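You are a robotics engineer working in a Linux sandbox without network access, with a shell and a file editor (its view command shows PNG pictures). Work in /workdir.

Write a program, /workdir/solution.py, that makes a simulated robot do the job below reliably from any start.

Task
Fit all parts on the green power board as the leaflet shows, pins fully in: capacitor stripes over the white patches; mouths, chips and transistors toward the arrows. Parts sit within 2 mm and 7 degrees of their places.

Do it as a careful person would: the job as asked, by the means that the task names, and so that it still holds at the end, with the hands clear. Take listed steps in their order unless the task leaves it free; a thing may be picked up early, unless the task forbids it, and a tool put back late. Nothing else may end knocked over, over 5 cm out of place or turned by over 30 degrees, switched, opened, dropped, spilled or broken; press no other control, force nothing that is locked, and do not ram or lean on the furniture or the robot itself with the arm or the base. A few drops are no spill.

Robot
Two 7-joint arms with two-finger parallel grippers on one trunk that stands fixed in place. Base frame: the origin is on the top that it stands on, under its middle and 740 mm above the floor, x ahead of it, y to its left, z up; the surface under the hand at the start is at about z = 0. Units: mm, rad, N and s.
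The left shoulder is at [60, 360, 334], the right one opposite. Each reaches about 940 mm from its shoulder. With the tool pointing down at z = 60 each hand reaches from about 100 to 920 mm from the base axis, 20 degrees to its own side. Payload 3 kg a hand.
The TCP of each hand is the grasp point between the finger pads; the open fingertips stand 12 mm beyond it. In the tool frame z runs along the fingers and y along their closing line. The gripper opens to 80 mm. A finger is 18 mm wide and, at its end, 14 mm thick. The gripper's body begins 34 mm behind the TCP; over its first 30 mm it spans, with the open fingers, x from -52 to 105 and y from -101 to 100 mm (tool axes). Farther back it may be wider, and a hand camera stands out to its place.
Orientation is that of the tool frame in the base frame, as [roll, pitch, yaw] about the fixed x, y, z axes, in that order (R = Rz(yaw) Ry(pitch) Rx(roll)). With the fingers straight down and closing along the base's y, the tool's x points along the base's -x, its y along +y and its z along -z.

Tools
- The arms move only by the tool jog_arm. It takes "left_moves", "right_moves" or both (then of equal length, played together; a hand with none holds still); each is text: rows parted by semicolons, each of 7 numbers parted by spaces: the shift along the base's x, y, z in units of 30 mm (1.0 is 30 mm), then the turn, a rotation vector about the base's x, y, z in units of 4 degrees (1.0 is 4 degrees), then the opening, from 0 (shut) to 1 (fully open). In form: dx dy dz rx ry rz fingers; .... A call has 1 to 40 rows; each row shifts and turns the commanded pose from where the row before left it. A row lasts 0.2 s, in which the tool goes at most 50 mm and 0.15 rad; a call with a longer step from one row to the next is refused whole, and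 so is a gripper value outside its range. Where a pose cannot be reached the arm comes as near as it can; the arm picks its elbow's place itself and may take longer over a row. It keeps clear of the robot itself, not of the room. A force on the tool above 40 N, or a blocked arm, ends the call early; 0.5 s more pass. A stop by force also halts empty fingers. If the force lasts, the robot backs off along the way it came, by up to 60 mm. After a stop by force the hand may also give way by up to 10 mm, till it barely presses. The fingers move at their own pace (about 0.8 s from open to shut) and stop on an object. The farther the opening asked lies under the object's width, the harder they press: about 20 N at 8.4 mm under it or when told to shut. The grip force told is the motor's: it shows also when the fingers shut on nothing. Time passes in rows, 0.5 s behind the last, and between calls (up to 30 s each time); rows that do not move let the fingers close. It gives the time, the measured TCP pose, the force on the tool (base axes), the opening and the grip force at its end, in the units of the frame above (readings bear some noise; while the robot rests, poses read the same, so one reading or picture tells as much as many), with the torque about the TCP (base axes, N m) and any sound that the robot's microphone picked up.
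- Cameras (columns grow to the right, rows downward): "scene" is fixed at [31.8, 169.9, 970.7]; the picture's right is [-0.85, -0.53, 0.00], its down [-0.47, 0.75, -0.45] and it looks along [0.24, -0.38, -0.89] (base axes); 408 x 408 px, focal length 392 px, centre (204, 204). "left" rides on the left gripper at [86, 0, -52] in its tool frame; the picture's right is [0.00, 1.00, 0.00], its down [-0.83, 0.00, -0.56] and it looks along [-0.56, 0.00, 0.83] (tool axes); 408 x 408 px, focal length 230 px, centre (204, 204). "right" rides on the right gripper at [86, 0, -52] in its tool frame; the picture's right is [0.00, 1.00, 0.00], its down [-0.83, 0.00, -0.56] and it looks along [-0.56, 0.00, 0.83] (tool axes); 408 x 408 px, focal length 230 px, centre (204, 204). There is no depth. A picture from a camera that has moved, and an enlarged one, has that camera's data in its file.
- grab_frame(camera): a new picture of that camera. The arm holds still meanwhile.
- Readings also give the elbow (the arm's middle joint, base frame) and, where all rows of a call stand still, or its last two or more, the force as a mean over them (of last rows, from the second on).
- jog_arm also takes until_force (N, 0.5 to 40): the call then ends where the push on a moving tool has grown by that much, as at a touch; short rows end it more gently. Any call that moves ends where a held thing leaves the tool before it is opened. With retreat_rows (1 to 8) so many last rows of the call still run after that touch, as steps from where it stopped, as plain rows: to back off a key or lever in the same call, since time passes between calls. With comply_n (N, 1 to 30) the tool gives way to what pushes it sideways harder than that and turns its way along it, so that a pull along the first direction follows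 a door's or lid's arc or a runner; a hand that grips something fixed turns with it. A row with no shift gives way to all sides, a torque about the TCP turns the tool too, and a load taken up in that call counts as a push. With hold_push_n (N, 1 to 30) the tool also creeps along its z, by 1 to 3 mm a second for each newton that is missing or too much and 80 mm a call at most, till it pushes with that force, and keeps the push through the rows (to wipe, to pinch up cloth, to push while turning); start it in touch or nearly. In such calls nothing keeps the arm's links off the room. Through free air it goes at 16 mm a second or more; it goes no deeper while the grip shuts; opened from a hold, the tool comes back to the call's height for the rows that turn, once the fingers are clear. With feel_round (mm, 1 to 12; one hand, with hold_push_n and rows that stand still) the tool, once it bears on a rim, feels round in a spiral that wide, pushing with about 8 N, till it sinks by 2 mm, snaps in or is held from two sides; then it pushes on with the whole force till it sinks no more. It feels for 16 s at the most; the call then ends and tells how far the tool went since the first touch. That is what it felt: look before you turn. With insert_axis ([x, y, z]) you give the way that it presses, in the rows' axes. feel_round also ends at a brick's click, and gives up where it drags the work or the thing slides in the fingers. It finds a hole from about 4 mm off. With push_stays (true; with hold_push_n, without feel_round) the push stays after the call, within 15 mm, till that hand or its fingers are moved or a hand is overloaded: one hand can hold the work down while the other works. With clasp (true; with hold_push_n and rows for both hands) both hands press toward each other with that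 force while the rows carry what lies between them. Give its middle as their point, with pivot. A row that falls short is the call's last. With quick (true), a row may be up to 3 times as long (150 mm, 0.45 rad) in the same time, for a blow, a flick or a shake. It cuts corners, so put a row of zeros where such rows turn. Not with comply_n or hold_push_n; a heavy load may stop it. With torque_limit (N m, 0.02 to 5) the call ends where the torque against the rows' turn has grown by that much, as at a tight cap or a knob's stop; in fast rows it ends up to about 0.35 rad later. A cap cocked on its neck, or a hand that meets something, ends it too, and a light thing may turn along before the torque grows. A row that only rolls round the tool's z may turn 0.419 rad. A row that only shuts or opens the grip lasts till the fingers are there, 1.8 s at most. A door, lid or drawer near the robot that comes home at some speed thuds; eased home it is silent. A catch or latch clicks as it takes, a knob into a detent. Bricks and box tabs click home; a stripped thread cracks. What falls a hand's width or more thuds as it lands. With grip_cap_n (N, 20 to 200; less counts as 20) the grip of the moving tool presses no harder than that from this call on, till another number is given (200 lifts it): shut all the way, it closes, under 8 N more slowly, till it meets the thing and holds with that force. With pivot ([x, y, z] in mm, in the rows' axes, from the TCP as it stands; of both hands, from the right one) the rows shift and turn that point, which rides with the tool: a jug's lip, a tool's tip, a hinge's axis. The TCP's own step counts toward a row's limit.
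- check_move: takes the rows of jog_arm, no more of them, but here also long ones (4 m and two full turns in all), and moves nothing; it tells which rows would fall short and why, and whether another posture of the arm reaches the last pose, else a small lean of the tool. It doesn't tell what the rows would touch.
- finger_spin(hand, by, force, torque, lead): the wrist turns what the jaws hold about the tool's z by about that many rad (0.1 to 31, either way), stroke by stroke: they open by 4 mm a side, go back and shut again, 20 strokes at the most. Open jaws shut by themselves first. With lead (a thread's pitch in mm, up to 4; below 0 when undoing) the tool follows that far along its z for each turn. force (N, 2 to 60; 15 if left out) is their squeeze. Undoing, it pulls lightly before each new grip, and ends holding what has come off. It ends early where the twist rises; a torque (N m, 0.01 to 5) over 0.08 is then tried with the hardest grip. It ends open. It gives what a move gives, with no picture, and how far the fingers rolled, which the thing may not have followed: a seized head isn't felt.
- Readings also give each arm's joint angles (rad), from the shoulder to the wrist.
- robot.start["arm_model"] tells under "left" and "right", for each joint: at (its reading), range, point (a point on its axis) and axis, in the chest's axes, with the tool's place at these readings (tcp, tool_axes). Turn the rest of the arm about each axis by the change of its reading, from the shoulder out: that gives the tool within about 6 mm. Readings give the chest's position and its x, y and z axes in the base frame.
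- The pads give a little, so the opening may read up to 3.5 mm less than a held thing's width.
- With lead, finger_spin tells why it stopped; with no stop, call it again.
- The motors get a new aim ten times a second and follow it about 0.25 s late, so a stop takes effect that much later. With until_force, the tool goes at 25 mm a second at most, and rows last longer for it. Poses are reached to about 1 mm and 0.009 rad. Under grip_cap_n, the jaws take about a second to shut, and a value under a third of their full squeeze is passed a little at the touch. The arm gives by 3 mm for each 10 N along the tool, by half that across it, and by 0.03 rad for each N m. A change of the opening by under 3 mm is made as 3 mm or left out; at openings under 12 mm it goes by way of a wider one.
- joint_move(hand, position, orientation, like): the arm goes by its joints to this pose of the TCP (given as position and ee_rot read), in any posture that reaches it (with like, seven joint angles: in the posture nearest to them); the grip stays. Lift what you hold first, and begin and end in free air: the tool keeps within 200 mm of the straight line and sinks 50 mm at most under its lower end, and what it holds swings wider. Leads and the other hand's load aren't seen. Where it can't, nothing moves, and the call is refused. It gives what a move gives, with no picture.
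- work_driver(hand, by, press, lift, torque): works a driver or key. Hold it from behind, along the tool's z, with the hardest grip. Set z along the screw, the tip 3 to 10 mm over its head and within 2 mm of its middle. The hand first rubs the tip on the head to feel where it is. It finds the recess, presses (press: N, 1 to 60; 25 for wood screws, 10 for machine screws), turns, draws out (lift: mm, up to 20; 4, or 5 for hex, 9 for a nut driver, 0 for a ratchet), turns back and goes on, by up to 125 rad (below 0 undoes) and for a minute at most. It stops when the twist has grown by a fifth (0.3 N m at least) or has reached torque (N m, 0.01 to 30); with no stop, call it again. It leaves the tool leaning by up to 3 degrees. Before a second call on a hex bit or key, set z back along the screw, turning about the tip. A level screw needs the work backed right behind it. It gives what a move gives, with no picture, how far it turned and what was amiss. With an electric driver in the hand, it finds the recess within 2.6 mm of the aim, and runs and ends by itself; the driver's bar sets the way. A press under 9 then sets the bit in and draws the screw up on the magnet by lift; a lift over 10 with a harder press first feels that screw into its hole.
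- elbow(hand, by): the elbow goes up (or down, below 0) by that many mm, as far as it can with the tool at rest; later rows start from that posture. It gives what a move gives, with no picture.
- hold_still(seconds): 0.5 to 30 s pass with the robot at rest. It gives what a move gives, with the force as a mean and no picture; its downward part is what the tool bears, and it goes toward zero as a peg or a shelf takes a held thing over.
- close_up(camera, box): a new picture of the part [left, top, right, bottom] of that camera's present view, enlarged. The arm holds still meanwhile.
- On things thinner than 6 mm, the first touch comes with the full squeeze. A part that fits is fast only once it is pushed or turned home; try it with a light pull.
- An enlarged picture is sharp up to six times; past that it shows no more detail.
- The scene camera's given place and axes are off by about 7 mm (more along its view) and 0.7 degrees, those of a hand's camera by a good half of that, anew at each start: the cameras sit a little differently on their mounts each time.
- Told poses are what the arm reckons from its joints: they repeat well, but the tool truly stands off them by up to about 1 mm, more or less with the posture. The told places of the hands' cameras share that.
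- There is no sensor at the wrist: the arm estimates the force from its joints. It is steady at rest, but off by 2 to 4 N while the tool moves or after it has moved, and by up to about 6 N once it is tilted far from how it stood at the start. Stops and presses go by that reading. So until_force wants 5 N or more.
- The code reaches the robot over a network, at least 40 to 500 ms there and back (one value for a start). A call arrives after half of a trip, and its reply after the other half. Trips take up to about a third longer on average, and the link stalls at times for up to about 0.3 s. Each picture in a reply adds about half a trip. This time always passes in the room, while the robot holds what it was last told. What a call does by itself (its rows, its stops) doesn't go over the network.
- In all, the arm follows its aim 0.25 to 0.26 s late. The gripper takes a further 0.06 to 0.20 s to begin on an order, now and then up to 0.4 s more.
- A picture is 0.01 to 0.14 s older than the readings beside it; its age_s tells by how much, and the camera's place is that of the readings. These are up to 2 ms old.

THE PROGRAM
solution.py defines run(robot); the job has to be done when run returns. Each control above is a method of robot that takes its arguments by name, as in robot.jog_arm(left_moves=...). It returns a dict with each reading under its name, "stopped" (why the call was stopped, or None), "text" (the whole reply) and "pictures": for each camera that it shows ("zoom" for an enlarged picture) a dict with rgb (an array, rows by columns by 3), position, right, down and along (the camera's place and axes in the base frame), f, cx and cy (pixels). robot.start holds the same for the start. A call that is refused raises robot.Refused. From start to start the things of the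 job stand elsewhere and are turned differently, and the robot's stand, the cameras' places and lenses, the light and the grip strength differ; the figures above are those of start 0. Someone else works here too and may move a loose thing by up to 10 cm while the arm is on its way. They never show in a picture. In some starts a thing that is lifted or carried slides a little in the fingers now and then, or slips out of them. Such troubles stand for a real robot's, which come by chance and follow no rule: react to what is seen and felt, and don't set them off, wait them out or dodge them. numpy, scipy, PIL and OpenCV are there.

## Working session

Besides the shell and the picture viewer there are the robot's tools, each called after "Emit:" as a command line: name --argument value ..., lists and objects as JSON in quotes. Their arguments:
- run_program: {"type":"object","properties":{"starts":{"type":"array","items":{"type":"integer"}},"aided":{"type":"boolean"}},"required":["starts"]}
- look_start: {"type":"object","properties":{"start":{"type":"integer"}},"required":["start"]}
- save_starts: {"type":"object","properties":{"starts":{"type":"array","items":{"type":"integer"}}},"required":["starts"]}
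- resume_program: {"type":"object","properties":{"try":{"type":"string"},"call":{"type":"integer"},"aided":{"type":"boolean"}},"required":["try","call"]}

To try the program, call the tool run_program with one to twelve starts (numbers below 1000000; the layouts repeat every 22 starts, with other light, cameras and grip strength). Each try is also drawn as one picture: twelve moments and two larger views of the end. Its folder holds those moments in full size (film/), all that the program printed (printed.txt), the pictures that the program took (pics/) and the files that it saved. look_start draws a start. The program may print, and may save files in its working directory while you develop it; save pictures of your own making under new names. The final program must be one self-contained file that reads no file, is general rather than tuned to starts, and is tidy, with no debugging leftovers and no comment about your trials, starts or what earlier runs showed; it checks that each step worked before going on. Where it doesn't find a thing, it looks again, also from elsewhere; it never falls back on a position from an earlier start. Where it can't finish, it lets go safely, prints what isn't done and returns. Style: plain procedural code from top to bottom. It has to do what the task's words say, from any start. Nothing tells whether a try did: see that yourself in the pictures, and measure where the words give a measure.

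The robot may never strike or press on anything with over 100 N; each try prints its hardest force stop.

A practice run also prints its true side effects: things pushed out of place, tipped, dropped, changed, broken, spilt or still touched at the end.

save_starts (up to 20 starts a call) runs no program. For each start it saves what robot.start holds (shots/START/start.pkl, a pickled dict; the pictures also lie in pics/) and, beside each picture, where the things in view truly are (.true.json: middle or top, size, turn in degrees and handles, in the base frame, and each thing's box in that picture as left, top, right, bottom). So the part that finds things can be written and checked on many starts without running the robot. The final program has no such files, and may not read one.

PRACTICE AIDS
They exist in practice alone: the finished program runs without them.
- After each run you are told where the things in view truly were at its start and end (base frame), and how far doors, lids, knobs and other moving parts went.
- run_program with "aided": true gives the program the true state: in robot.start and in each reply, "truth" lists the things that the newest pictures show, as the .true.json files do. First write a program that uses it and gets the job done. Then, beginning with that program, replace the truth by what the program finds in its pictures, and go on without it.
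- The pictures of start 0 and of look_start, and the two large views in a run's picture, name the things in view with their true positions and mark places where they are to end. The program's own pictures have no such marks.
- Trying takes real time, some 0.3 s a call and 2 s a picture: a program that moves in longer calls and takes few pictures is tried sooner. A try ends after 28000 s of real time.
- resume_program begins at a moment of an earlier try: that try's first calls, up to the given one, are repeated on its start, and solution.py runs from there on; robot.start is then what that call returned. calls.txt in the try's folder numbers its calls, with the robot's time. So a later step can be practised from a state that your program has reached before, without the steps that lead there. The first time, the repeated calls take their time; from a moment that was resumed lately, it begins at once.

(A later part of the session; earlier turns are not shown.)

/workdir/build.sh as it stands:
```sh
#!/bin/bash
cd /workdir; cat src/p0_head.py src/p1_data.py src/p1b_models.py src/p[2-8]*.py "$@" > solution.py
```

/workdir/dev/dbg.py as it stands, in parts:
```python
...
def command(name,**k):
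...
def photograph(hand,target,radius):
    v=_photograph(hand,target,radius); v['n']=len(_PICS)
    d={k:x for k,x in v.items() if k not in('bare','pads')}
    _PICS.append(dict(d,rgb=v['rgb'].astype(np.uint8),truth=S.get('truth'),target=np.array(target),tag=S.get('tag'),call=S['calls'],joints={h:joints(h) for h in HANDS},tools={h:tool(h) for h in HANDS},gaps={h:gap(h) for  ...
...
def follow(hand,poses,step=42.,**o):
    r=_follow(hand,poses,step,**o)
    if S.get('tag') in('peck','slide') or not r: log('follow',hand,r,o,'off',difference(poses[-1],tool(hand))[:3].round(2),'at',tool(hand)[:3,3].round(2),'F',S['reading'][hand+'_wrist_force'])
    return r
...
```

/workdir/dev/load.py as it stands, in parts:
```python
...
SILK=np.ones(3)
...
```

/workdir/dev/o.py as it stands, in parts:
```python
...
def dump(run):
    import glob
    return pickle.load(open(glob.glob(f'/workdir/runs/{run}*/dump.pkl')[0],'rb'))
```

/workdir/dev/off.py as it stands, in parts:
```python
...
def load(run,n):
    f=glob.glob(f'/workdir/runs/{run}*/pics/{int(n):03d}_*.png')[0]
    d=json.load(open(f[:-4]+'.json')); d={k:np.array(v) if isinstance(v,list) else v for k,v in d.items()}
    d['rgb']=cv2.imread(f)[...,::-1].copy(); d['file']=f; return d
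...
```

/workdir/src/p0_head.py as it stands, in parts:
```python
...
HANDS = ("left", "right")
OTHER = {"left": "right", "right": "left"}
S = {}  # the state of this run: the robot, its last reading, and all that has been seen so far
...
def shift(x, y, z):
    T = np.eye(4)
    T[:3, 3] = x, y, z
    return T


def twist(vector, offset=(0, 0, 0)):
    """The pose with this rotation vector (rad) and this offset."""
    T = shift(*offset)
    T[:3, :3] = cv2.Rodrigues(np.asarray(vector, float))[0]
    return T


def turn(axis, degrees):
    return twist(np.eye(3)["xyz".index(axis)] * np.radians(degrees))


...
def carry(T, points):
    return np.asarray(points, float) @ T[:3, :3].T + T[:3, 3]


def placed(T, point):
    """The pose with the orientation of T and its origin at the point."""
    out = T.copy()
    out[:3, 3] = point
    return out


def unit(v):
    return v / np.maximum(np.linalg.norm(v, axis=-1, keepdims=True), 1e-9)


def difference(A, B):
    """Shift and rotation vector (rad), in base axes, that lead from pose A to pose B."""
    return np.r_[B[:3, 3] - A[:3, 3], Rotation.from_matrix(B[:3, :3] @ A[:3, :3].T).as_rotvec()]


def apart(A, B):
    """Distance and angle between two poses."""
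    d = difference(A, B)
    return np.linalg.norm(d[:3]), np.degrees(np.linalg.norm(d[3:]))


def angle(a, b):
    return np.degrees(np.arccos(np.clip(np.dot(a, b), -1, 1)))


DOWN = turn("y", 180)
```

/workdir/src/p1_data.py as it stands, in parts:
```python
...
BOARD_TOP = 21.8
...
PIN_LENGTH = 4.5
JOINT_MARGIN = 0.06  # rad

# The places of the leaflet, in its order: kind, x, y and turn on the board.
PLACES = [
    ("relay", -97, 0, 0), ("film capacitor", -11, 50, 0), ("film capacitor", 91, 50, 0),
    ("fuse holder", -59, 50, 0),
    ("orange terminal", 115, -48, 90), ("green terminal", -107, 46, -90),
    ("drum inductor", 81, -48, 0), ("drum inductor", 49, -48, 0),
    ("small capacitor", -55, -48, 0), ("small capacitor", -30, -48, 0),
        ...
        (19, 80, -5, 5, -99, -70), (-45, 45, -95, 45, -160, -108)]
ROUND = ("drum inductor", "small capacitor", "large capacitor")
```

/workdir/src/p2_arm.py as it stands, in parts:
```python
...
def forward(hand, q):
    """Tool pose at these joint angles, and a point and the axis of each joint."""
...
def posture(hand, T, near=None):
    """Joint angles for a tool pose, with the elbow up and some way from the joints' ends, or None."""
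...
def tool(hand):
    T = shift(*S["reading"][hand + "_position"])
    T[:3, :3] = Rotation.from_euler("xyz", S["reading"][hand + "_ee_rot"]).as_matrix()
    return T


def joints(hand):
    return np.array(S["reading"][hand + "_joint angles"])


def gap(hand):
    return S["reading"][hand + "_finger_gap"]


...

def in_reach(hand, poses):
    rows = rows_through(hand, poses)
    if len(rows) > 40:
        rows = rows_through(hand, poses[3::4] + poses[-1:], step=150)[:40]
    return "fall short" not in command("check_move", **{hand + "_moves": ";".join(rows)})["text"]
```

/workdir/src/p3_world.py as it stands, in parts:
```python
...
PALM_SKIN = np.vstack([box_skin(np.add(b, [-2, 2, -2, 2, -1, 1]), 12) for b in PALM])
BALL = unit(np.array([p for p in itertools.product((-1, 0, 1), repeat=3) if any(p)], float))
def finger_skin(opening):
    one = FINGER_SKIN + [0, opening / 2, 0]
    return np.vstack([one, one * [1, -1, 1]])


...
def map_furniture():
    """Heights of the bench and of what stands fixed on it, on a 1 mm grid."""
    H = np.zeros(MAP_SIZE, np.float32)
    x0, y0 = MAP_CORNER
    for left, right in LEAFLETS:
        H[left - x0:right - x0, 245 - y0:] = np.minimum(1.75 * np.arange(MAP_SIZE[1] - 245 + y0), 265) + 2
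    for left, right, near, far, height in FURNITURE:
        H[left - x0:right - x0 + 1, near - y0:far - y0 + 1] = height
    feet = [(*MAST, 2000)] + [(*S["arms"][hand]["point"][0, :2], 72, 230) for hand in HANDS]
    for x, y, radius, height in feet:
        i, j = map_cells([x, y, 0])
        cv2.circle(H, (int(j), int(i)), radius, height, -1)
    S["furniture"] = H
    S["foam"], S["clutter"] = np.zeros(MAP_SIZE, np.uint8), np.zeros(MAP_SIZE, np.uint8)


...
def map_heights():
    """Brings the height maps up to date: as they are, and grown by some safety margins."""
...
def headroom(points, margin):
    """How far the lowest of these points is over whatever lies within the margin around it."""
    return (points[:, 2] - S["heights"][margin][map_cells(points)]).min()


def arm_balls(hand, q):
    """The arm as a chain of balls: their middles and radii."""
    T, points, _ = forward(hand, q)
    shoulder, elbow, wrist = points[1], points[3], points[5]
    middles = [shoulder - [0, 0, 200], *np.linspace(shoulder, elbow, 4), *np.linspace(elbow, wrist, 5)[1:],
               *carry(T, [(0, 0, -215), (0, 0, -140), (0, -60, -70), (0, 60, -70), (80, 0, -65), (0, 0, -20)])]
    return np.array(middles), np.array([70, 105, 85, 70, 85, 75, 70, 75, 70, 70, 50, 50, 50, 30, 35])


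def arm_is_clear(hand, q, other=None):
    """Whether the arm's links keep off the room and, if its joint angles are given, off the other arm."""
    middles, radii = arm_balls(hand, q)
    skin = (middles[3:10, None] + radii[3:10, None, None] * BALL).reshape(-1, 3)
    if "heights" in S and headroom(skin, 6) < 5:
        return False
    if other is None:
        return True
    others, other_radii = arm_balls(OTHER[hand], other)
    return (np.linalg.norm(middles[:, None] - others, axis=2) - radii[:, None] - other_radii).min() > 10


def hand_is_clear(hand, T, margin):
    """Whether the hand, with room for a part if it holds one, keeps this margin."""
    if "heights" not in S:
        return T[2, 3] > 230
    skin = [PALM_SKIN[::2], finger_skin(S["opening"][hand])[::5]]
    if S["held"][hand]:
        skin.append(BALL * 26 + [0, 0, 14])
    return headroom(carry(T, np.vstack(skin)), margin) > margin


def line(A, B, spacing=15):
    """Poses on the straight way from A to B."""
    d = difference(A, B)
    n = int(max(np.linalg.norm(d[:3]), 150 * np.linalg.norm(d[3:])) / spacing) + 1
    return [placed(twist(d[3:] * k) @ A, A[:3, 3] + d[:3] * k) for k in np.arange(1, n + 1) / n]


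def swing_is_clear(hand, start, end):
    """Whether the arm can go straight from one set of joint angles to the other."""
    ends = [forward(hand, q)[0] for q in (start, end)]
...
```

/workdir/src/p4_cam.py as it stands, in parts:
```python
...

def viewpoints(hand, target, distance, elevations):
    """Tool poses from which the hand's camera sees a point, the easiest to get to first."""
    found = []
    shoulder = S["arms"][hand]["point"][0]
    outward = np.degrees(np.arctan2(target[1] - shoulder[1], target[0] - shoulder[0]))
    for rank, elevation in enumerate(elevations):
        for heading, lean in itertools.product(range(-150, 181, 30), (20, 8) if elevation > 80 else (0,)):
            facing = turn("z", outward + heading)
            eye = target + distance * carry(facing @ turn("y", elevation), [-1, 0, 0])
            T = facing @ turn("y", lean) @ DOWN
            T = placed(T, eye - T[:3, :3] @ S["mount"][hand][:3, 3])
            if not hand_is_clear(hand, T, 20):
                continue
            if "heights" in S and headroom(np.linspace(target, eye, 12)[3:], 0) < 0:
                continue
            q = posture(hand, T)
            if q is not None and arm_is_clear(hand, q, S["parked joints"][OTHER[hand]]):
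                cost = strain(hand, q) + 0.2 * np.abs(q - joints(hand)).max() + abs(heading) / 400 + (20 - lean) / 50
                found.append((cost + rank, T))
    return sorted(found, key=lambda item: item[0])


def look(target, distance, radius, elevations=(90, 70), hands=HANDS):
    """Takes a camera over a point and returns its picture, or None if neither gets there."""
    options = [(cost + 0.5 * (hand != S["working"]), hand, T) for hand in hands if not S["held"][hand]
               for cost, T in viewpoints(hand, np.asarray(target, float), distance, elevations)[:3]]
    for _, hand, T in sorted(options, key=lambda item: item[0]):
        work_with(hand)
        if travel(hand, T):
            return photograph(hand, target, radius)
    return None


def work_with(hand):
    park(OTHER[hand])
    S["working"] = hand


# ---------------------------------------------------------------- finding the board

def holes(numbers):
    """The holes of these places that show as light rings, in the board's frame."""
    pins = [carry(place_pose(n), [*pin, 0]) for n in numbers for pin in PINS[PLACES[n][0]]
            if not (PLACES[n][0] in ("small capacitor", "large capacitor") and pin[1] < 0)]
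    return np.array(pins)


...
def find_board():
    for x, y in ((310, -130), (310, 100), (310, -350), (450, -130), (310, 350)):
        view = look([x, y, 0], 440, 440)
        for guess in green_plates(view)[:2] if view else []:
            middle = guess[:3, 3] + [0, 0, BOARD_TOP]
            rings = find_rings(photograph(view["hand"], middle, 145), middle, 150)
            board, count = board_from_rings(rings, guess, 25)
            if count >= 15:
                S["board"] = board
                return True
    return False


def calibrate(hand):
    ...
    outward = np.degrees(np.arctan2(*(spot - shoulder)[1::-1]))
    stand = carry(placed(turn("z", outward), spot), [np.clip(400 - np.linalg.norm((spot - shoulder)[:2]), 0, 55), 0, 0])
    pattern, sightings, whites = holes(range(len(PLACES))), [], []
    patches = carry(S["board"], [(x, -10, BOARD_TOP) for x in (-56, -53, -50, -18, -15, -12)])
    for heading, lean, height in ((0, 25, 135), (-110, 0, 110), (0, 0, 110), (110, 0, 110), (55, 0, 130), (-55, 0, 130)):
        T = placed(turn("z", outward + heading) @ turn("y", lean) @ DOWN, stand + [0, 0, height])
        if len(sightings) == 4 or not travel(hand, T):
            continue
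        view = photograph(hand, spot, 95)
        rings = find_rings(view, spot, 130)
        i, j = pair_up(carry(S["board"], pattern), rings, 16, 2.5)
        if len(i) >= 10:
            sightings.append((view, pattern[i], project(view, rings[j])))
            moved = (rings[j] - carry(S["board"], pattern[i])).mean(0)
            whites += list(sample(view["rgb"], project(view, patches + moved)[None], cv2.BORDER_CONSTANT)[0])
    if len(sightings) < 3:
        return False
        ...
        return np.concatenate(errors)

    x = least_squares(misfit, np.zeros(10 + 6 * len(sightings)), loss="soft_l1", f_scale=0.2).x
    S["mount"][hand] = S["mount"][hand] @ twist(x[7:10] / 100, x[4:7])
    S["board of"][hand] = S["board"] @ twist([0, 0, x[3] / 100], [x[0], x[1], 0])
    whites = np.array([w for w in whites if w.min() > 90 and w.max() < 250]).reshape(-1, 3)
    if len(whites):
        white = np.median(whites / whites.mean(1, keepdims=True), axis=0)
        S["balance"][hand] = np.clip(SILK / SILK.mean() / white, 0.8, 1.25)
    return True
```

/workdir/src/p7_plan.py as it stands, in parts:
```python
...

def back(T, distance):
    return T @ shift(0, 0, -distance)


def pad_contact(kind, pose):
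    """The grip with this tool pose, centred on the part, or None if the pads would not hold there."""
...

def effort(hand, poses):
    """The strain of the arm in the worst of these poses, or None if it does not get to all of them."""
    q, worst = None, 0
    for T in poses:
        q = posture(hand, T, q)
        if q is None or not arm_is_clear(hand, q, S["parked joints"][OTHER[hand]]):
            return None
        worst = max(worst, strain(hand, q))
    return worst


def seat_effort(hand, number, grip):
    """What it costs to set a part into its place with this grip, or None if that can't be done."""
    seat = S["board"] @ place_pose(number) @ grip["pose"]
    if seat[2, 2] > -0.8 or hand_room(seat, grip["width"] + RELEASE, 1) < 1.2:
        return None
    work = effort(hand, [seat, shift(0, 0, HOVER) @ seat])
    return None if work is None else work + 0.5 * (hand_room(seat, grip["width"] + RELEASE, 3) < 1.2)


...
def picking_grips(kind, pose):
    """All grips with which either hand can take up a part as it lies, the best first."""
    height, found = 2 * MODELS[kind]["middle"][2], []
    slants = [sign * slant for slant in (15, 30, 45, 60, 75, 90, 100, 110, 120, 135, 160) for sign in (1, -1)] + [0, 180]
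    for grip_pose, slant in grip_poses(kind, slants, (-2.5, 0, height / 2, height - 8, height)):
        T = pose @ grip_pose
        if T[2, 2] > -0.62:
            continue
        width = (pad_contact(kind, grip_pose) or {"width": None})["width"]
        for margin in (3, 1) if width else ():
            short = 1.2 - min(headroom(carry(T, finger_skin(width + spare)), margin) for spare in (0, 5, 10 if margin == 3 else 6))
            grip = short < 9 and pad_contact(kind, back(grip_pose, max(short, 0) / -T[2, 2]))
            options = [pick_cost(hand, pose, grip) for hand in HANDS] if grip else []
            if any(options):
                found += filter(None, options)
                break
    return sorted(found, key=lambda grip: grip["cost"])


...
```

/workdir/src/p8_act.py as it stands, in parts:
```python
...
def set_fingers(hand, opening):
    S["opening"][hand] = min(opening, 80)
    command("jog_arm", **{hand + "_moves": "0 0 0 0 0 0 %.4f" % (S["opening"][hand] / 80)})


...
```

View /workdir/v/a.png

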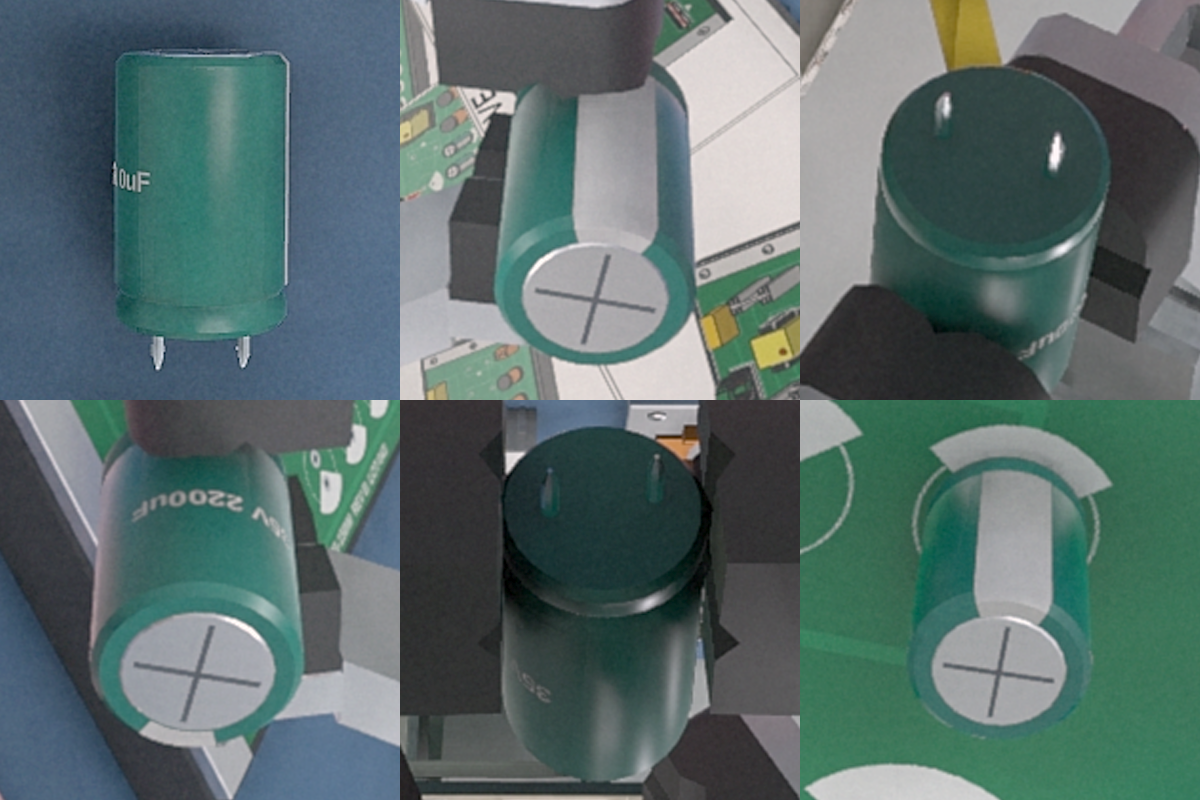

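```bash
cd /workdir && python3 - <<'EOF'
import re
s=open('src/p3_world.py').read()
i=s.index('def arm_balls'); 
new='''def arm_balls(hand, q):
    """The arm as a chain of balls, in the order of ARM_RADII."""
    T, points, axes = forward(hand, q)
    shoulder, elbow, wrist = points[1], points[3], points[5]
    return np.array([shoulder - [0, 0, 250], shoulder - [0, 0, 165], shoulder - [0, 0, 80],
                     shoulder - 70 * axes[1], shoulder + 70 * axes[1], *np.linspace(shoulder, points[2], 4)[:3],
                     elbow - 55 * axes[3], elbow + 55 * axes[3], *np.linspace(elbow, wrist, 5)[1:4],
                     wrist - 45 * axes[5], wrist + 45 * axes[5],
                     *carry(T, [(0, 0, -215), (0, 0, -140), (0, -65, -70), (0, 0, -70), (0, 65, -70), (90, 0, -65), (0, 0, -15)])])


def ball_gaps(one, two):
    return np.linalg.norm(one[:, None] - two, axis=2) - ARM_RADII[:, None] - ARM_RADII


def arm_room(hand, q, other=None):
    """The arm's least distance from its own foot and, at the given joint angles, the other arm; -1 if it meets the room."""
    middles = arm_balls(hand, q)
    if "heights" in S and headroom((middles[8:17, None] + ARM_RADII[8:17, None, None] * BALL).reshape(-1, 3), 6) < 5:
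        return -1
    room = ball_gaps(middles, middles)[13:, :6].min()
    return room if other is None else min(room, ball_gaps(middles, arm_balls(OTHER[hand], other)).min())


def hand_is_clear(hand, T, margin):
    """Whether the hand, with room for a part if it holds one, keeps this margin."""
    if "heights" not in S:
        return T[2, 3] > 230
    skin = [PALM_SKIN[::2], finger_skin(S["opening"][hand])[::5]]
    if S["held"][hand]:
        skin.append(BALL * 26 + [0, 0, 14])
    return headroom(carry(T, np.vstack(skin)), margin) > margin


def strain(hand, q):
    """A cost for a posture: 0 where the arm is at ease."""
    ends = S["arms"][hand]["range"]
    room = np.minimum(q - ends[:, 0], ends[:, 1] - q)
    return 4 * np.maximum(0.3 - room, 0).sum() + 2 * max(1.3 - q[3], 0) + 2 * max(abs(q[2]) - 0.3, 0)


def effort(hand, poses, other=TUCKED):
    """What the worst of these poses costs the arm, or None if it does not get to all of them."""
    q, worst = None, 0
    for T in poses:
        q, last = posture(hand, T, q), q
        if q is None or last is not None and np.abs(q - last).max() > 1:
            return None
        room = arm_room(hand, q, other)
        if room < ARM_MARGIN:
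            return None
        worst = max(worst, strain(hand, q) + max(45 - room, 0) / 20)
    return worst


# ---------------------------------------------------------------- getting about

def back(T, distance):
    return T @ shift(0, 0, -distance)


def line(A, B, spacing=15):
    """Poses on the straight way from A to B."""
    d = difference(A, B)
    n = int(max(np.linalg.norm(d[:3]), 150 * np.linalg.norm(d[3:])) / spacing) + 1
    return [placed(twist(d[3:] * k) @ A, A[:3, 3] + d[:3] * k) for k in np.arange(1, n + 1) / n]


def swing_is_clear(hand, start, end):
    """Whether the arm can go straight from one set of joint angles to the other."""
    way = np.linspace(start, end, int(np.abs((end - start) * [1, 1, 1, 1, 0.7, 0.7, 0.5]).max() / 0.05) + 2)
    other = joints(OTHER[hand])
    least = min(30, arm_room(hand, start, other) - 3, arm_room(hand, end, other) - 3)
    return (all(hand_is_clear(hand, forward(hand, q)[0], 20) for q in way)
            and all(arm_room(hand, q, other) > least for q in way[1::2]))


def route(hand, start, end):
    """Postures through which the arm can swing from one to the other, or None."""
    if swing_is_clear(hand, start, end):
        return [end]
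    chance = np.random.default_rng(0)
    for attempt in range(150):
        via = start + (end - start) * (0.5 + (chance.random(7) - 0.5) * min(attempt / 10, 1))
        via[1:6] += (TUCKED - via)[1:6] * chance.random() * min(0.15 + attempt / 20, 1)
        if swing_is_clear(hand, via, end) and swing_is_clear(hand, start, via):
            return [via, end]
    return None


def swing(hand, end):
    """Moves the joints to these angles, in hops in which the tool goes nearly straight."""
    start = joints(hand)
    for count in range(1, 6):
        way = np.linspace(start, end, 2 * count + 1)
        spots = np.array([forward(hand, q)[0][:3, 3] for q in way])
        bulge = np.linalg.norm(spots[1::2] - (spots[:-1:2] + spots[2::2]) / 2, axis=1).max()
        if bulge < 140 and np.abs(end - start).max() < 2.6 * count:
            break
    for last, q in zip(way[::2], way[2::2]):
        T = forward(hand, q)[0]
        try:
            reply = command("joint_move", hand=hand, position=T[:3, 3].tolist(), like=q.tolist(),
                            orientation=Rotation.from_matrix(T[:3, :3]).as_euler("xyz").tolist())
            arrived = not reply["stopped"] and apart(tool(hand), T)[0] < 5
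            S["aim"][hand] = T if arrived else tool(hand)
        except S["robot"].Refused:
            steps = np.linspace(last, q, int(np.abs(q - last).max() / 0.08) + 2)[1:]
            arrived = follow(hand, [forward(hand, between)[0] for between in steps])
        if not arrived:
            return False
    return True


def gateway(hand, T, q):
    """The nearest pose over or behind this one that is in free air, and its posture."""
    for distance in (0, 30, 60, 100, 150, 220):
        for gate in (shift(0, 0, distance) @ T, back(T, distance))[:2 if T[2, 2] < -0.5 else 1]:
            angles = posture(hand, gate, q) if distance else q
            if angles is not None and np.abs(angles - q).max() < 1 and hand_is_clear(hand, gate, 20):
                if not distance or arm_room(hand, angles, joints(OTHER[hand])) > ARM_MARGIN:
                    return gate, angles
    return None, None


def travel(hand, T, goal=None):
    """Takes the hand through free air to a pose; tells whether it got there."""
    goal = posture(hand, T) if goal is None else goal
    if goal is None or arm_room(hand, goal, joints(OTHER[hand])) < ARM_MARGIN:
        return False
    if np.abs(goal - joints(hand)).max() < 0.5 and all(hand_is_clear(hand, P, 6) for P in line(S["aim"][hand], T)):
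        if follow(hand, [T]):
            return True
    way_out, way_in = gateway(hand, S["aim"][hand], joints(hand)), gateway(hand, T, goal)
    if way_out[0] is None or way_in[0] is None:
        return False
    if apart(way_out[0], S["aim"][hand])[0] > 1:
        follow(hand, [way_out[0]], step=30)
    way = route(hand, joints(hand), way_in[1]) or route(hand, way_out[1], way_in[1])
    if way is None or not all(swing(hand, q) for q in way):
        return False
    return apart(way_in[0], T)[0] < 1 or follow(hand, [T], step=30)


def park(hand):
    """Folds the arm over its own shoulder, out of the other one's way."""
    T = forward(hand, TUCKED)[0]
    if apart(S["aim"][hand], T)[0] < 1 or travel(hand, T, TUCKED):
        return True
    follow(hand, [shift(0, 0, 60) @ S["aim"][hand]], step=15, until_force=20)
    return travel(hand, T, TUCKED)


def work_with(hand):
    if not park(OTHER[hand]) and park(hand):
        park(OTHER[hand])
    S["working"] = hand
'''
s=s[:i]+new
s=s.replace('''for hand in HANDS]
    for x, y, radius''','''for hand in HANDS]
    for x, y, radius''').replace('72, 230) for hand','72, 140) for hand')
open('src/p3_world.py','w').write(s)

s=open('src/p1_data.py').read()
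s=s.replace('JOINT_MARGIN = 0.06  # rad\n','')
s=s.replace('ROUND = (','''ARM_RADII = np.array([72, 62, 60, 60, 60, 60, 62, 65, 60, 60, 65, 62, 72, 62, 62, 55, 52, 45, 45, 45, 28, 30])
ARM_MARGIN = 12
JOINT_MARGIN = 0.06  # rad
TUCKED = np.array([0, -1.3, 0, 2.7, 0, 1.74, 0])  # the joint angles of an arm that waits
ROUND = (''')
open('src/p1_data.py','w').write(s)

s=open('src/p2_arm.py').read()
s=s[:s.index('\n\ndef in_reach')]
open('src/p2_arm.py','w').write(s)

s=open('src/p4_cam.py').read()
i=s.index('def viewpoints'); j=s.index('# ---------------------------------------------------------------- finding the board')
s=s[:i]+'''def viewpoints(hand, target, distance, elevation):
    """Tool poses from which the hand's camera sees a point, with their costs, the cheapest first."""
    found = []
    for bearing in range(0, 360, 30) if elevation < 90 else (0,):
        eye = target + distance * carry(turn("z", bearing) @ turn("y", elevation), [-1, 0, 0])
        if "heights" in S and headroom(np.linspace(target, eye, 12)[3:], 0) < 0:
            continue
        for heading, lean in itertools.product(range(0, 360, 30), (0, 20, 45)):
            T = turn("z", heading) @ turn("y", lean) @ DOWN
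            T = placed(T, eye - T[:3, :3] @ S["mount"][hand][:3, 3])
            off = angle((T @ S["mount"][hand])[:3, 2], unit(target - eye))
            work = effort(hand, [T]) if off < 30 and hand_is_clear(hand, T, 20) else None
            if work is not None:
                found.append((work + off / 40 + lean / 100 + 0.2 * np.abs(posture(hand, T) - joints(hand)).max(), T))
    return sorted(found, key=lambda item: item[0])


def look(target, radius, stands):
    """A picture of a point from the first of these distances and elevations that a camera gets to, or None."""
    for distance, elevation in stands:
        options = [(cost + 0.7 * (hand != S["working"]), hand, T) for hand in HANDS if not S["held"][hand]
                   for cost, T in viewpoints(hand, np.asarray(target, float), distance, elevation)[:2]]
        for cost, hand, T in sorted(options, key=lambda item: item[0]):
            if cost < 4.5:
                work_with(hand)
                if travel(hand, T):
                    return photograph(hand, target, radius)
    return None


'''+s[j:]
s=s.replace('''    for x, y in ((310, -130), (310, 100), (310, -350), (450, -130), (310, 350)):
        view = look([x, y, 0], 440, 440)''','''    for x, y in ((310, -130), (310, -330), (310, 100), (310, -530), (450, -130), (310, 350)):
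        view = look([x, y, 0], 440, [(440, 90), (440, 75)])''')
i=s.index('    work_with(hand)\n    shoulder = S["arms"][hand]["point"][0]\n    spots'); j=s.index('        view = photograph(hand, spot, 95)')
s=s[:i]+'''    work_with(hand)
    shoulder = S["arms"][hand]["point"][0]
    spots = carry(S["board"], [(x, 0, BOARD_TOP) for x in range(-70, 71, 20)])
    spot = min(spots, key=lambda p: abs(np.linalg.norm((p - shoulder)[:2]) - 480))
    stands = [(cost + extra, T) for distance, elevation, extra in ((190, 90, 0), (180, 65, 0), (230, 55, 0.7), (300, 50, 1.5))
              for cost, T in viewpoints(hand, spot, distance, elevation)]
    pattern, sightings, whites, tried = holes(range(len(PLACES))), [], [], []
    patches = carry(S["board"], [(x, -10, BOARD_TOP) for x in (-56, -53, -50, -18, -15, -12)])
    while stands and len(sightings) < 4 and len(tried) < 9:
        _, T = min(stands, key=lambda stand: stand[0] - min([apart(stand[1], P)[1] for P in tried] + [90]) / 20)
        tried.append(T)
        if not travel(hand, T):
            continue
'''+s[j:]
s=s.replace('SILK / SILK.mean() / white','1 / white')
open('src/p4_cam.py','w').write(s)

s=open('src/p7_plan.py').read()
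s=s.replace('''def back(T, distance):
    return T @ shift(0, 0, -distance)


''','')
i=s.index('def effort(hand'); j=s.index('def seat_effort')
s=s[:i]+s[j:]
open('src/p7_plan.py','w').write(s)
EOF
cat > dev/x1.py <<'EOF'
def restore(robot,run):
    import glob
    D=_pk.load(open(glob.glob(f'/workdir/runs/{run}*/dump.pkl')[0],'rb'))
    S.update(D['S']); S.update({"robot": robot, "reading": robot.start, "working": "right", "fitted": [], "seen": [], 'calls':0})
    S.update(held={hand: None for hand in HANDS}, aim={hand: tool(hand) for hand in HANDS}, opening={hand: gap(hand) for hand in HANDS})
    map_furniture(); map_heights()
def say(t,h): print(t,tool(h)[:3,3].round(1),S['reading'][h+'_wrist_force'],round(S['reading'][OTHER[h]+'_wrist_force'][2],1),gap(h),(S['reading'].get('stopped') or '')[:60])
def run(robot):
    restore(robot,'013_start4'); ims=[]
    def pic(h='left'): ims.append(robot.grab_frame(camera=h)['pictures'][h]['rgb'].copy())
    def dz(h,z,q=0,**k):
        follow(h,[shift(0,0,z)@S['aim'][h]],**k)
        if not q: say('dz%s'%z,h)
    set_fingers('right',0)
    T=placed(turn('z',-90)@turn('y',10)@DOWN,[350,60,8+13])
    print(park('right'),travel('right',shift(0,0,45)@T),joints('right'),arm_room('right',joints('right'),joints('left')))
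    dz('left',-45,step=5); set_fingers('left',0)
    dz('right',-40,step=8); dz('right',-5,step=2); dz('right',-3,step=1)
    for i in range(7): dz('left',3,step=1)
    pic(); dz('left',20,step=5); pic()
    dz('right',60,1,step=10); park('right')
    follow('left',[shift(-60,-20,0)@S['aim']['left']]); dz('left',-31,1,step=5)
    for i in range(6): dz('left',-2,step=1)
    pic(); dz('left',25,step=5); pic()
    cv2.imwrite('m.png',np.hstack(ims)[...,::-1])
    dz('left',100,1); out=[]
    import re
    rng=np.random.default_rng(1)
    travel('left',placed(DOWN,[400,-120,150]))
    while len(out)<160:
        a=rng.uniform(-.6,1.9); r=rng.uniform(110,230)
        T=placed(turn('z',rng.uniform(0,360))@turn('y',rng.uniform(-25,45))@DOWN,[60+r*np.cos(a),-360+r*np.sin(a),rng.choice([15,60,150,280])])
        q=posture('left',T)
        if q is None or np.abs(q-joints('left')).max()>2.4: continue
        H=S.pop('heights'); room=arm_room('left',q,joints('right')); S['heights']=H
        if not -25<room<60: continue
        d=difference(S['aim']['left'],T)
        t=robot.check_move(left_moves=' '.join('%.4f'%x for x in np.r_[d[:3]/30,np.degrees(d[3:])/4,0]))['text']
        out.append((room,T,q,t))
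    _pk.dump((out,joints('right')),open('o.pkl','wb'))
EOF
./build.sh dev/dbg.py dev/x1.py; python3 - <<'EOF'
exec(open('/workdir/dev/load.py').read())
D=dump('013_start4'); S.update(D['S']); print(forward('right',TUCKED)[0].round(2),forward('right',TUCKED)[1].round(), arm_room('right',TUCKED,TUCKED))
print([np.round(pickle.load(open(f'shots/{s}/start.pkl','rb'))['pictures']['scene']['position']).astype(int).tolist() for s in range(22)])
EOF
```

```text
[[  -1.     -0.      0.    230.38]
 [  -0.      1.     -0.   -359.85]
 [  -0.     -0.     -1.    438.01]
 [   0.      0.      0.      1.  ]] [[  60. -360.  334.]
 [  60. -360.  334.]
 [-244. -360.  419.]
 [-222. -360.  498.]
 [ 142. -360.  645.]
 [ 142. -360.  645.]
 [ 230. -360.  538.]] 98.7234634232332
[[32, 170, 971], [134, 626, 770], [38, -28, 1083], [-65, 319, 904], [38, -124, 1121], [81, -745, 1096], [-147, 410, 746], [178, 589, 678], [-40, -65, 1484], [-58, 1129, 915], [-124, 393, 724], [-204, 282, 855], [-4, -77, 1053], [8, -76, 1049], [-5, 149, 900], [-59, 149, 1061], [14, -21, 1050], [-330, 1338, 1073], [78, 14, 1136], [-161, 182, 1384], [140, -94, 1063], [60, -48, 1128]]
```

Emit:
resume_program --try "013_start4" --call 49

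```text
start 4: the program ran to its end; ended at 265 s after 192 calls; force stops 1, the hardest at 40 N; side effects: none; picture: runs/016_start4/film.png
truly, at the start (base frame, mm): fuse holder middle [265.0, -494.0, 15.0], turned 112.0 degrees; yellow film capacitor middle [168.0, -129.0, 6.0], turned -38.0 degrees; yellow film capacitor middle [496.0, 246.0, 6.0], turned 34.0 degrees; blue relay middle [446.0, 174.0, 17.0], turned -113.0 degrees; green terminal middle [330.0, 271.0, 7.0], turned -14.0 degrees; orange terminal middle [312.0, -306.0, 7.0], turned 179.0 degrees; drum inductor middle [445.0, -184.0, 9.0], turned -166.0 degrees; drum inductor middle [605.0, -396.0, 9.0], turned -1.0 degrees; small capacitor middle [480.0, -559.0, 8.0], turned 14.0 degrees; small capacitor middle [136.0, 227.0, 8.0], turned -82.0 degrees; small capacitor middle [145.0, 82.0, 8.0], turned 7.0 degrees; ring choke middle [139.0, 149.0, 17.0], turned 88.0 degrees; large transformer middle [489.0, -283.0, 18.0], turned 152.0 degrees; red control card middle [320.0, -531.0, 10.0], turned -76.0 degrees; large capacitor middle [267.0, 11.0, 20.0], turned 73.0 degrees; large capacitor middle [503.0, -220.0, 13.0], turned -77.0 degrees
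truly, at the end (base frame, mm): fuse holder middle [265.0, -494.0, 15.0], turned 112.0 degrees; yellow film capacitor middle [168.0, -129.0, 6.0], turned -38.0 degrees; blue relay middle [396.0, 158.0, 16.0], turned -113.0 degrees; green terminal middle [330.0, 271.0, 7.0], turned -14.0 degrees; orange terminal middle [312.0, -306.0, 7.0], turned 179.0 degrees; drum inductor middle [445.0, -184.0, 9.0], turned -166.0 degrees; drum inductor middle [605.0, -396.0, 9.0], turned -1.0 degrees; small capacitor middle [480.0, -559.0, 8.0], turned 14.0 degrees; small capacitor middle [136.0, 227.0, 8.0], turned -82.0 degrees; small capacitor middle [404.0, -44.0, 15.0], turned 22.0 degrees; small capacitor middle [145.0, 82.0, 8.0], turned 7.0 degrees; ring choke middle [139.0, 149.0, 17.0], turned 88.0 degrees; large transformer middle [489.0, -283.0, 18.0], turned 152.0 degrees; red control card middle [320.0, -531.0, 10.0], turned -76.0 degrees; large capacitor middle [267.0, 11.0, 20.0], turned 73.0 degrees; large capacitor middle [503.0, -220.0, 13.0], turned -77.0 degrees
True False [-0.   -1.3   0.    2.7   0.    1.74  0.  ] 98.84256076201586
dz-45 [445.  172.9  22.7] [-0.3, 0.5, 1.2] 1.4 22.8 
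dz-40 [ 230.8 -360.1  397.9] [1.0, -1.3, 1.1] 1.8 0.0 
dz-5 [ 230.4 -360.3  393.2] [2.3, -0.2, 1.9] 2.1 0.0 
dz-3 [ 230.5 -360.1  389.6] [0.9, 0.0, 1.2] 1.5 0.0 
dz3 [444.7 173.6  24.5] [-0.2, -0.9, -2.1] 1.2 12.5 
dz3 [444.9 173.5  27.8] [0.4, -0.2, -2.9] 1.1 12.5 
dz3 [444.8 173.4  30.5] [0.8, 0.2, -3.5] 1.2 12.5 
dz3 [445.2 173.5  33.7] [0.7, 0.9, -3.7] 1.1 12.5 
dz3 [444.7 173.7  37.2] [0.5, 1.4, -3.4] 1.2 12.5 
dz3 [445.1 174.7  41.1] [0.1, 2.1, -3.9] 1.1 12.5 
dz3 [445.3 173.6  44.2] [0.0, 1.7, -4.5] 1.2 12.5 
dz20 [444.9 173.9  63.4] [-0.1, 0.7, -4.0] 1.1 12.5 
STOP 18 stopped in row 2 (left hand): the held thing left the tool; the commanded pose is now the measured o
dz-2 [384.9 152.1  42.8] [-9.4, 0.8, 32.8] 1.7 0.0 
dz-2 [384.7 151.5  41.5] [-10.5, -2.5, 35.0] 1.7 0.0 
STOP 22 stopped in row 2 (left hand): the force on the tool passed its limit at 40 N (the readings are from 
dz-2 [384.9 151.4  41.4] [1.3, 0.3, 2.7] 1.9 0.0 stopped in row 2 (left hand): the force on the tool passed i
dz-2 [384.8 151.4  41.4] [-0.8, 1.9, 7.9] 2.0 0.0 
dz-2 [384.8 151.4  41.3] [-2.4, 3.0, 13.4] 2.0 0.0 
dz-2 [384.8 151.4  41.2] [-4.0, 4.3, 19.2] 1.9 0.0 
dz25 [384.1 151.4  60.3] [-0.7, 1.0, 0.4] 1.9 0.0
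```

```bash
cd /workdir && ls -la src dev && wc -l src/* && cat build.sh && cat src/p0_head* src/p1_data*
```

```text
dev:
total 76264
drwxr-xr-x 2 agent agent     4096 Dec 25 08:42 .
drwxr-xr-x 9 agent agent     4096 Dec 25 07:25 ..
-rw-r--r-- 1 agent agent     3220 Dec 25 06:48 base0.py
-rw-r--r-- 1 agent agent     1596 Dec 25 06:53 bp.pkl
-rw-r--r-- 1 agent agent     4446 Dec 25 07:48 dbg.py
-rw-r--r-- 1 agent agent     1895 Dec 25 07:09 e1.py
-rw-r--r-- 1 agent agent     1937 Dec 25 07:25 e2.py
-rw-r--r-- 1 agent agent      481 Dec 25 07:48 e3.py
-rw-r--r-- 1 agent agent 35727153 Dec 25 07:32 fits_011_start4.pkl
-rw-r--r-- 1 agent agent 42264246 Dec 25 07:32 fits_012_start12.pkl
-rw-r--r-- 1 agent agent     1687 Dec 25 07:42 load.py
-rw-r--r-- 1 agent agent     1128 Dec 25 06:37 mont.py
-rw-r--r-- 1 agent agent      534 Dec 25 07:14 o.py
-rw-r--r-- 1 agent agent     1629 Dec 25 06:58 off.py
-rw-r--r-- 1 agent agent      370 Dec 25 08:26 p.py
-rw-r--r-- 1 agent agent      289 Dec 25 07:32 sh.py
-rw-r--r-- 1 agent agent      961 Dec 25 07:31 t1.py
-rw-r--r-- 1 agent agent      493 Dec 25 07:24 t2.py
-rw-r--r-- 1 agent agent     1215 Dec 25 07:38 t3.py
-rw-r--r-- 1 agent agent     1030 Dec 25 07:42 t4.py
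-rw-r--r-- 1 agent agent     1156 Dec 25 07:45 t5.py
-rw-r--r-- 1 agent agent      471 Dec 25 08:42 v1.py
-rw-r--r-- 1 agent agent     2322 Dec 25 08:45 x1.py

src:
total 112
drwxr-xr-x 2 agent agent  4096 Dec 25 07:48 .
drwxr-xr-x 9 agent agent  4096 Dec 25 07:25 ..
-rw-r--r-- 1 agent agent  2357 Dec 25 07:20 p0_head.py
-rw-r--r-- 1 agent agent  2664 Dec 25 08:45 p1_data.py
-rw-r--r-- 1 agent agent  8361 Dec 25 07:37 p1b_models.py
-rw-r--r-- 1 agent agent  4064 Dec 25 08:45 p2_arm.py
-rw-r--r-- 1 agent agent 10578 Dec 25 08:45 p3_world.py
-rw-r--r-- 1 agent agent 10843 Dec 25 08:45 p4_cam.py
-rw-r--r-- 1 agent agent 14154 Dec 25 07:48 p5_fit.py
-rw-r--r-- 1 agent agent  6073 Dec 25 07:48 p6_survey.py
-rw-r--r-- 1 agent agent 14294 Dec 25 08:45 p7_plan.py
-rw-r--r-- 1 agent agent 15791 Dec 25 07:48 p8_act.py
   82 src/p0_head.py
   56 src/p1_data.py
  158 src/p1b_models.py
  104 src/p2_arm.py
  242 src/p3_world.py
  203 src/p4_cam.py
  254 src/p5_fit.py
  131 src/p6_survey.py
  245 src/p7_plan.py
  354 src/p8_act.py
 1829 total
#!/bin/bash
cd /workdir; cat src/p0_head.py src/p1_data.py src/p1b_models.py src/p[2-8]*.py "$@" > solution.py
"""Fits the 19 parts of the power board, in the order of the leaflet.

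Each part is found by fitting its 3-D model to pictures of the hand cameras. A part that lies on its
side is taken by its foot and handed to the other hand, which holds it from the top. The held part
is measured with both cameras, set into its holes by touch, and looked at again.

Units are mm and degrees; poses are 4 x 4 matrices. A part's frame has its origin in the middle of
its underside, z up, and its front (stripe, mouths, chips, transistor) toward -y. The board's frame
has x along the rows of holes and y toward the leaflet.
"""
import itertools

import cv2
import numpy as np
from scipy import ndimage
from scipy.optimize import least_squares
from scipy.spatial import ConvexHull
from scipy.spatial.transform import Rotation

HANDS = ("left", "right")
OTHER = {"left": "right", "right": "left"}
S = {}  # the state of this run: the robot, its last reading, and all that has been seen so far


# ---------------------------------------------------------------- poses

def shift(x, y, z):
    T = np.eye(4)
    T[:3, 3] = x, y, z
    return T


def twist(vector, offset=(0, 0, 0)):
    """The pose with this rotation vector (rad) and this offset."""
    T = shift(*offset)
    T[:3, :3] = cv2.Rodrigues(np.asarray(vector, float))[0]
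    return T


def turn(axis, degrees):
    return twist(np.eye(3)["xyz".index(axis)] * np.radians(degrees))


def inverse(T):
    out = np.eye(4)
    out[:3, :3] = T[:3, :3].T
    out[:3, 3] = -T[:3, :3].T @ T[:3, 3]
    return out


def carry(T, points):
    return np.asarray(points, float) @ T[:3, :3].T + T[:3, 3]


def placed(T, point):
    """The pose with the orientation of T and its origin at the point."""
    out = T.copy()
    out[:3, 3] = point
    return out


def unit(v):
    return v / np.maximum(np.linalg.norm(v, axis=-1, keepdims=True), 1e-9)


def difference(A, B):
    """Shift and rotation vector (rad), in base axes, that lead from pose A to pose B."""
    return np.r_[B[:3, 3] - A[:3, 3], Rotation.from_matrix(B[:3, :3] @ A[:3, :3].T).as_rotvec()]


def apart(A, B):
    """Distance and angle between two poses."""
    d = difference(A, B)
    return np.linalg.norm(d[:3]), np.degrees(np.linalg.norm(d[3:]))


def angle(a, b):
    return np.degrees(np.arccos(np.clip(np.dot(a, b), -1, 1)))


DOWN = turn("y", 180)


# ---------------------------------------------------------------- the board, the bench and the hand

BOARD_TOP = 21.8
FOAM_TOP = 8
TALLEST = 36
PIN_LENGTH = 4.5

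# The places of the leaflet, in its order: kind, x, y and turn on the board.
PLACES = [
    ("relay", -97, 0, 0), ("film capacitor", -11, 50, 0), ("film capacitor", 91, 50, 0),
    ("fuse holder", -59, 50, 0),
    ("orange terminal", 115, -48, 90), ("green terminal", -107, 46, -90),
    ("drum inductor", 81, -48, 0), ("drum inductor", 49, -48, 0),
    ("small capacitor", -55, -48, 0), ("small capacitor", -30, -48, 0),
    ("small capacitor", -5, -48, 0), ("small capacitor", 20, -48, 0),
    ("control card", -97, -48, 0), ("transformer", 65, 0, 0), ("ring choke", 40, 50, 0),
    ("large capacitor", -53, 0, 0), ("large capacitor", -15, 0, 0),
    ("heat sink", 24, 0, 90), ("heat sink", 107, 0, -90),
]

PINS = {
    "relay": [(-10, -4), (-10, 4), (10, 0)],
    "film capacitor": [(-11, 0), (11, 0)],
    "fuse holder": [(-11, 0), (11, 0)],
    "orange terminal": [(-4, 0), (4, 0)],
    "green terminal": [(-8, 0), (0, 0), (8, 0)],
    "drum inductor": [(-5, 0), (5, 0)],
    "small capacitor": [(0, -4), (0, 4)],
    "control card": [(-12, 0), (-4, 0), (12, 0)],
    "transformer": [(-12, 14), (0, 14), (12, 14), (-10, -14), (10, -14)],
    "ring choke": [(-10, -6), (-10, 6), (10, -6), (10, 6)],
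    "large capacitor": [(0, -5), (0, 5)],
    "heat sink": [(-12.6, 0), (12.6, 0)],
}

# What stands on the bench, in the board's frame: x from, to, y from, to, height.
FURNITURE = [
    (-140, 140, -75, 75, 25), (-121, 121, -75, 75, BOARD_TOP),  # the board's carrier
    (-490, -331, 213, 460, 130), (346, 506, 213, 460, 130),  # bins
    (585, 700, -560, 560, 2000), (-900, 700, 452, 560, 2000),  # walls
]
LEAFLETS = [(-219, 216), (-900, -608)]  # x from, to; they lean back at 60 degrees from y = 245
MAP_CORNER = np.array([-900, -560])
MAP_SIZE = (1600, 1120)
MAST = (-60, 0, 68)  # x, y and radius, in the base frame

# The hand as boxes in the tool frame; a finger's y counts from its pad.
FINGER = [(-9, 9, 0, 14, -1, 12), (-9.5, 9.5, 0, 18, -8, -1), (-10, 10, 4, 22, -15, -8), (-10.5, 10.5, 9, 25, -34, -15)]
PALM = [(-19, 19, -102, 102, -108, -34), (-53, -19, -17, 17, -81, -42), (72, 109, -14, 14, -84, -47),
        (19, 80, -5, 5, -99, -70), (-45, 45, -95, 45, -160, -108)]
ARM_RADII = np.array([72, 62, 60, 60, 60, 60, 62, 65, 60, 60, 65, 62, 72, 62, 62, 55, 52, 45, 45, 45, 28, 30])
ARM_MARGIN = 12
JOINT_MARGIN = 0.06  # rad
TUCKED = np.array([0, -1.3, 0, 2.7, 0, 1.74, 0])  # the joint angles of an arm that waits
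ROUND = ("drum inductor", "small capacitor", "large capacitor")
```

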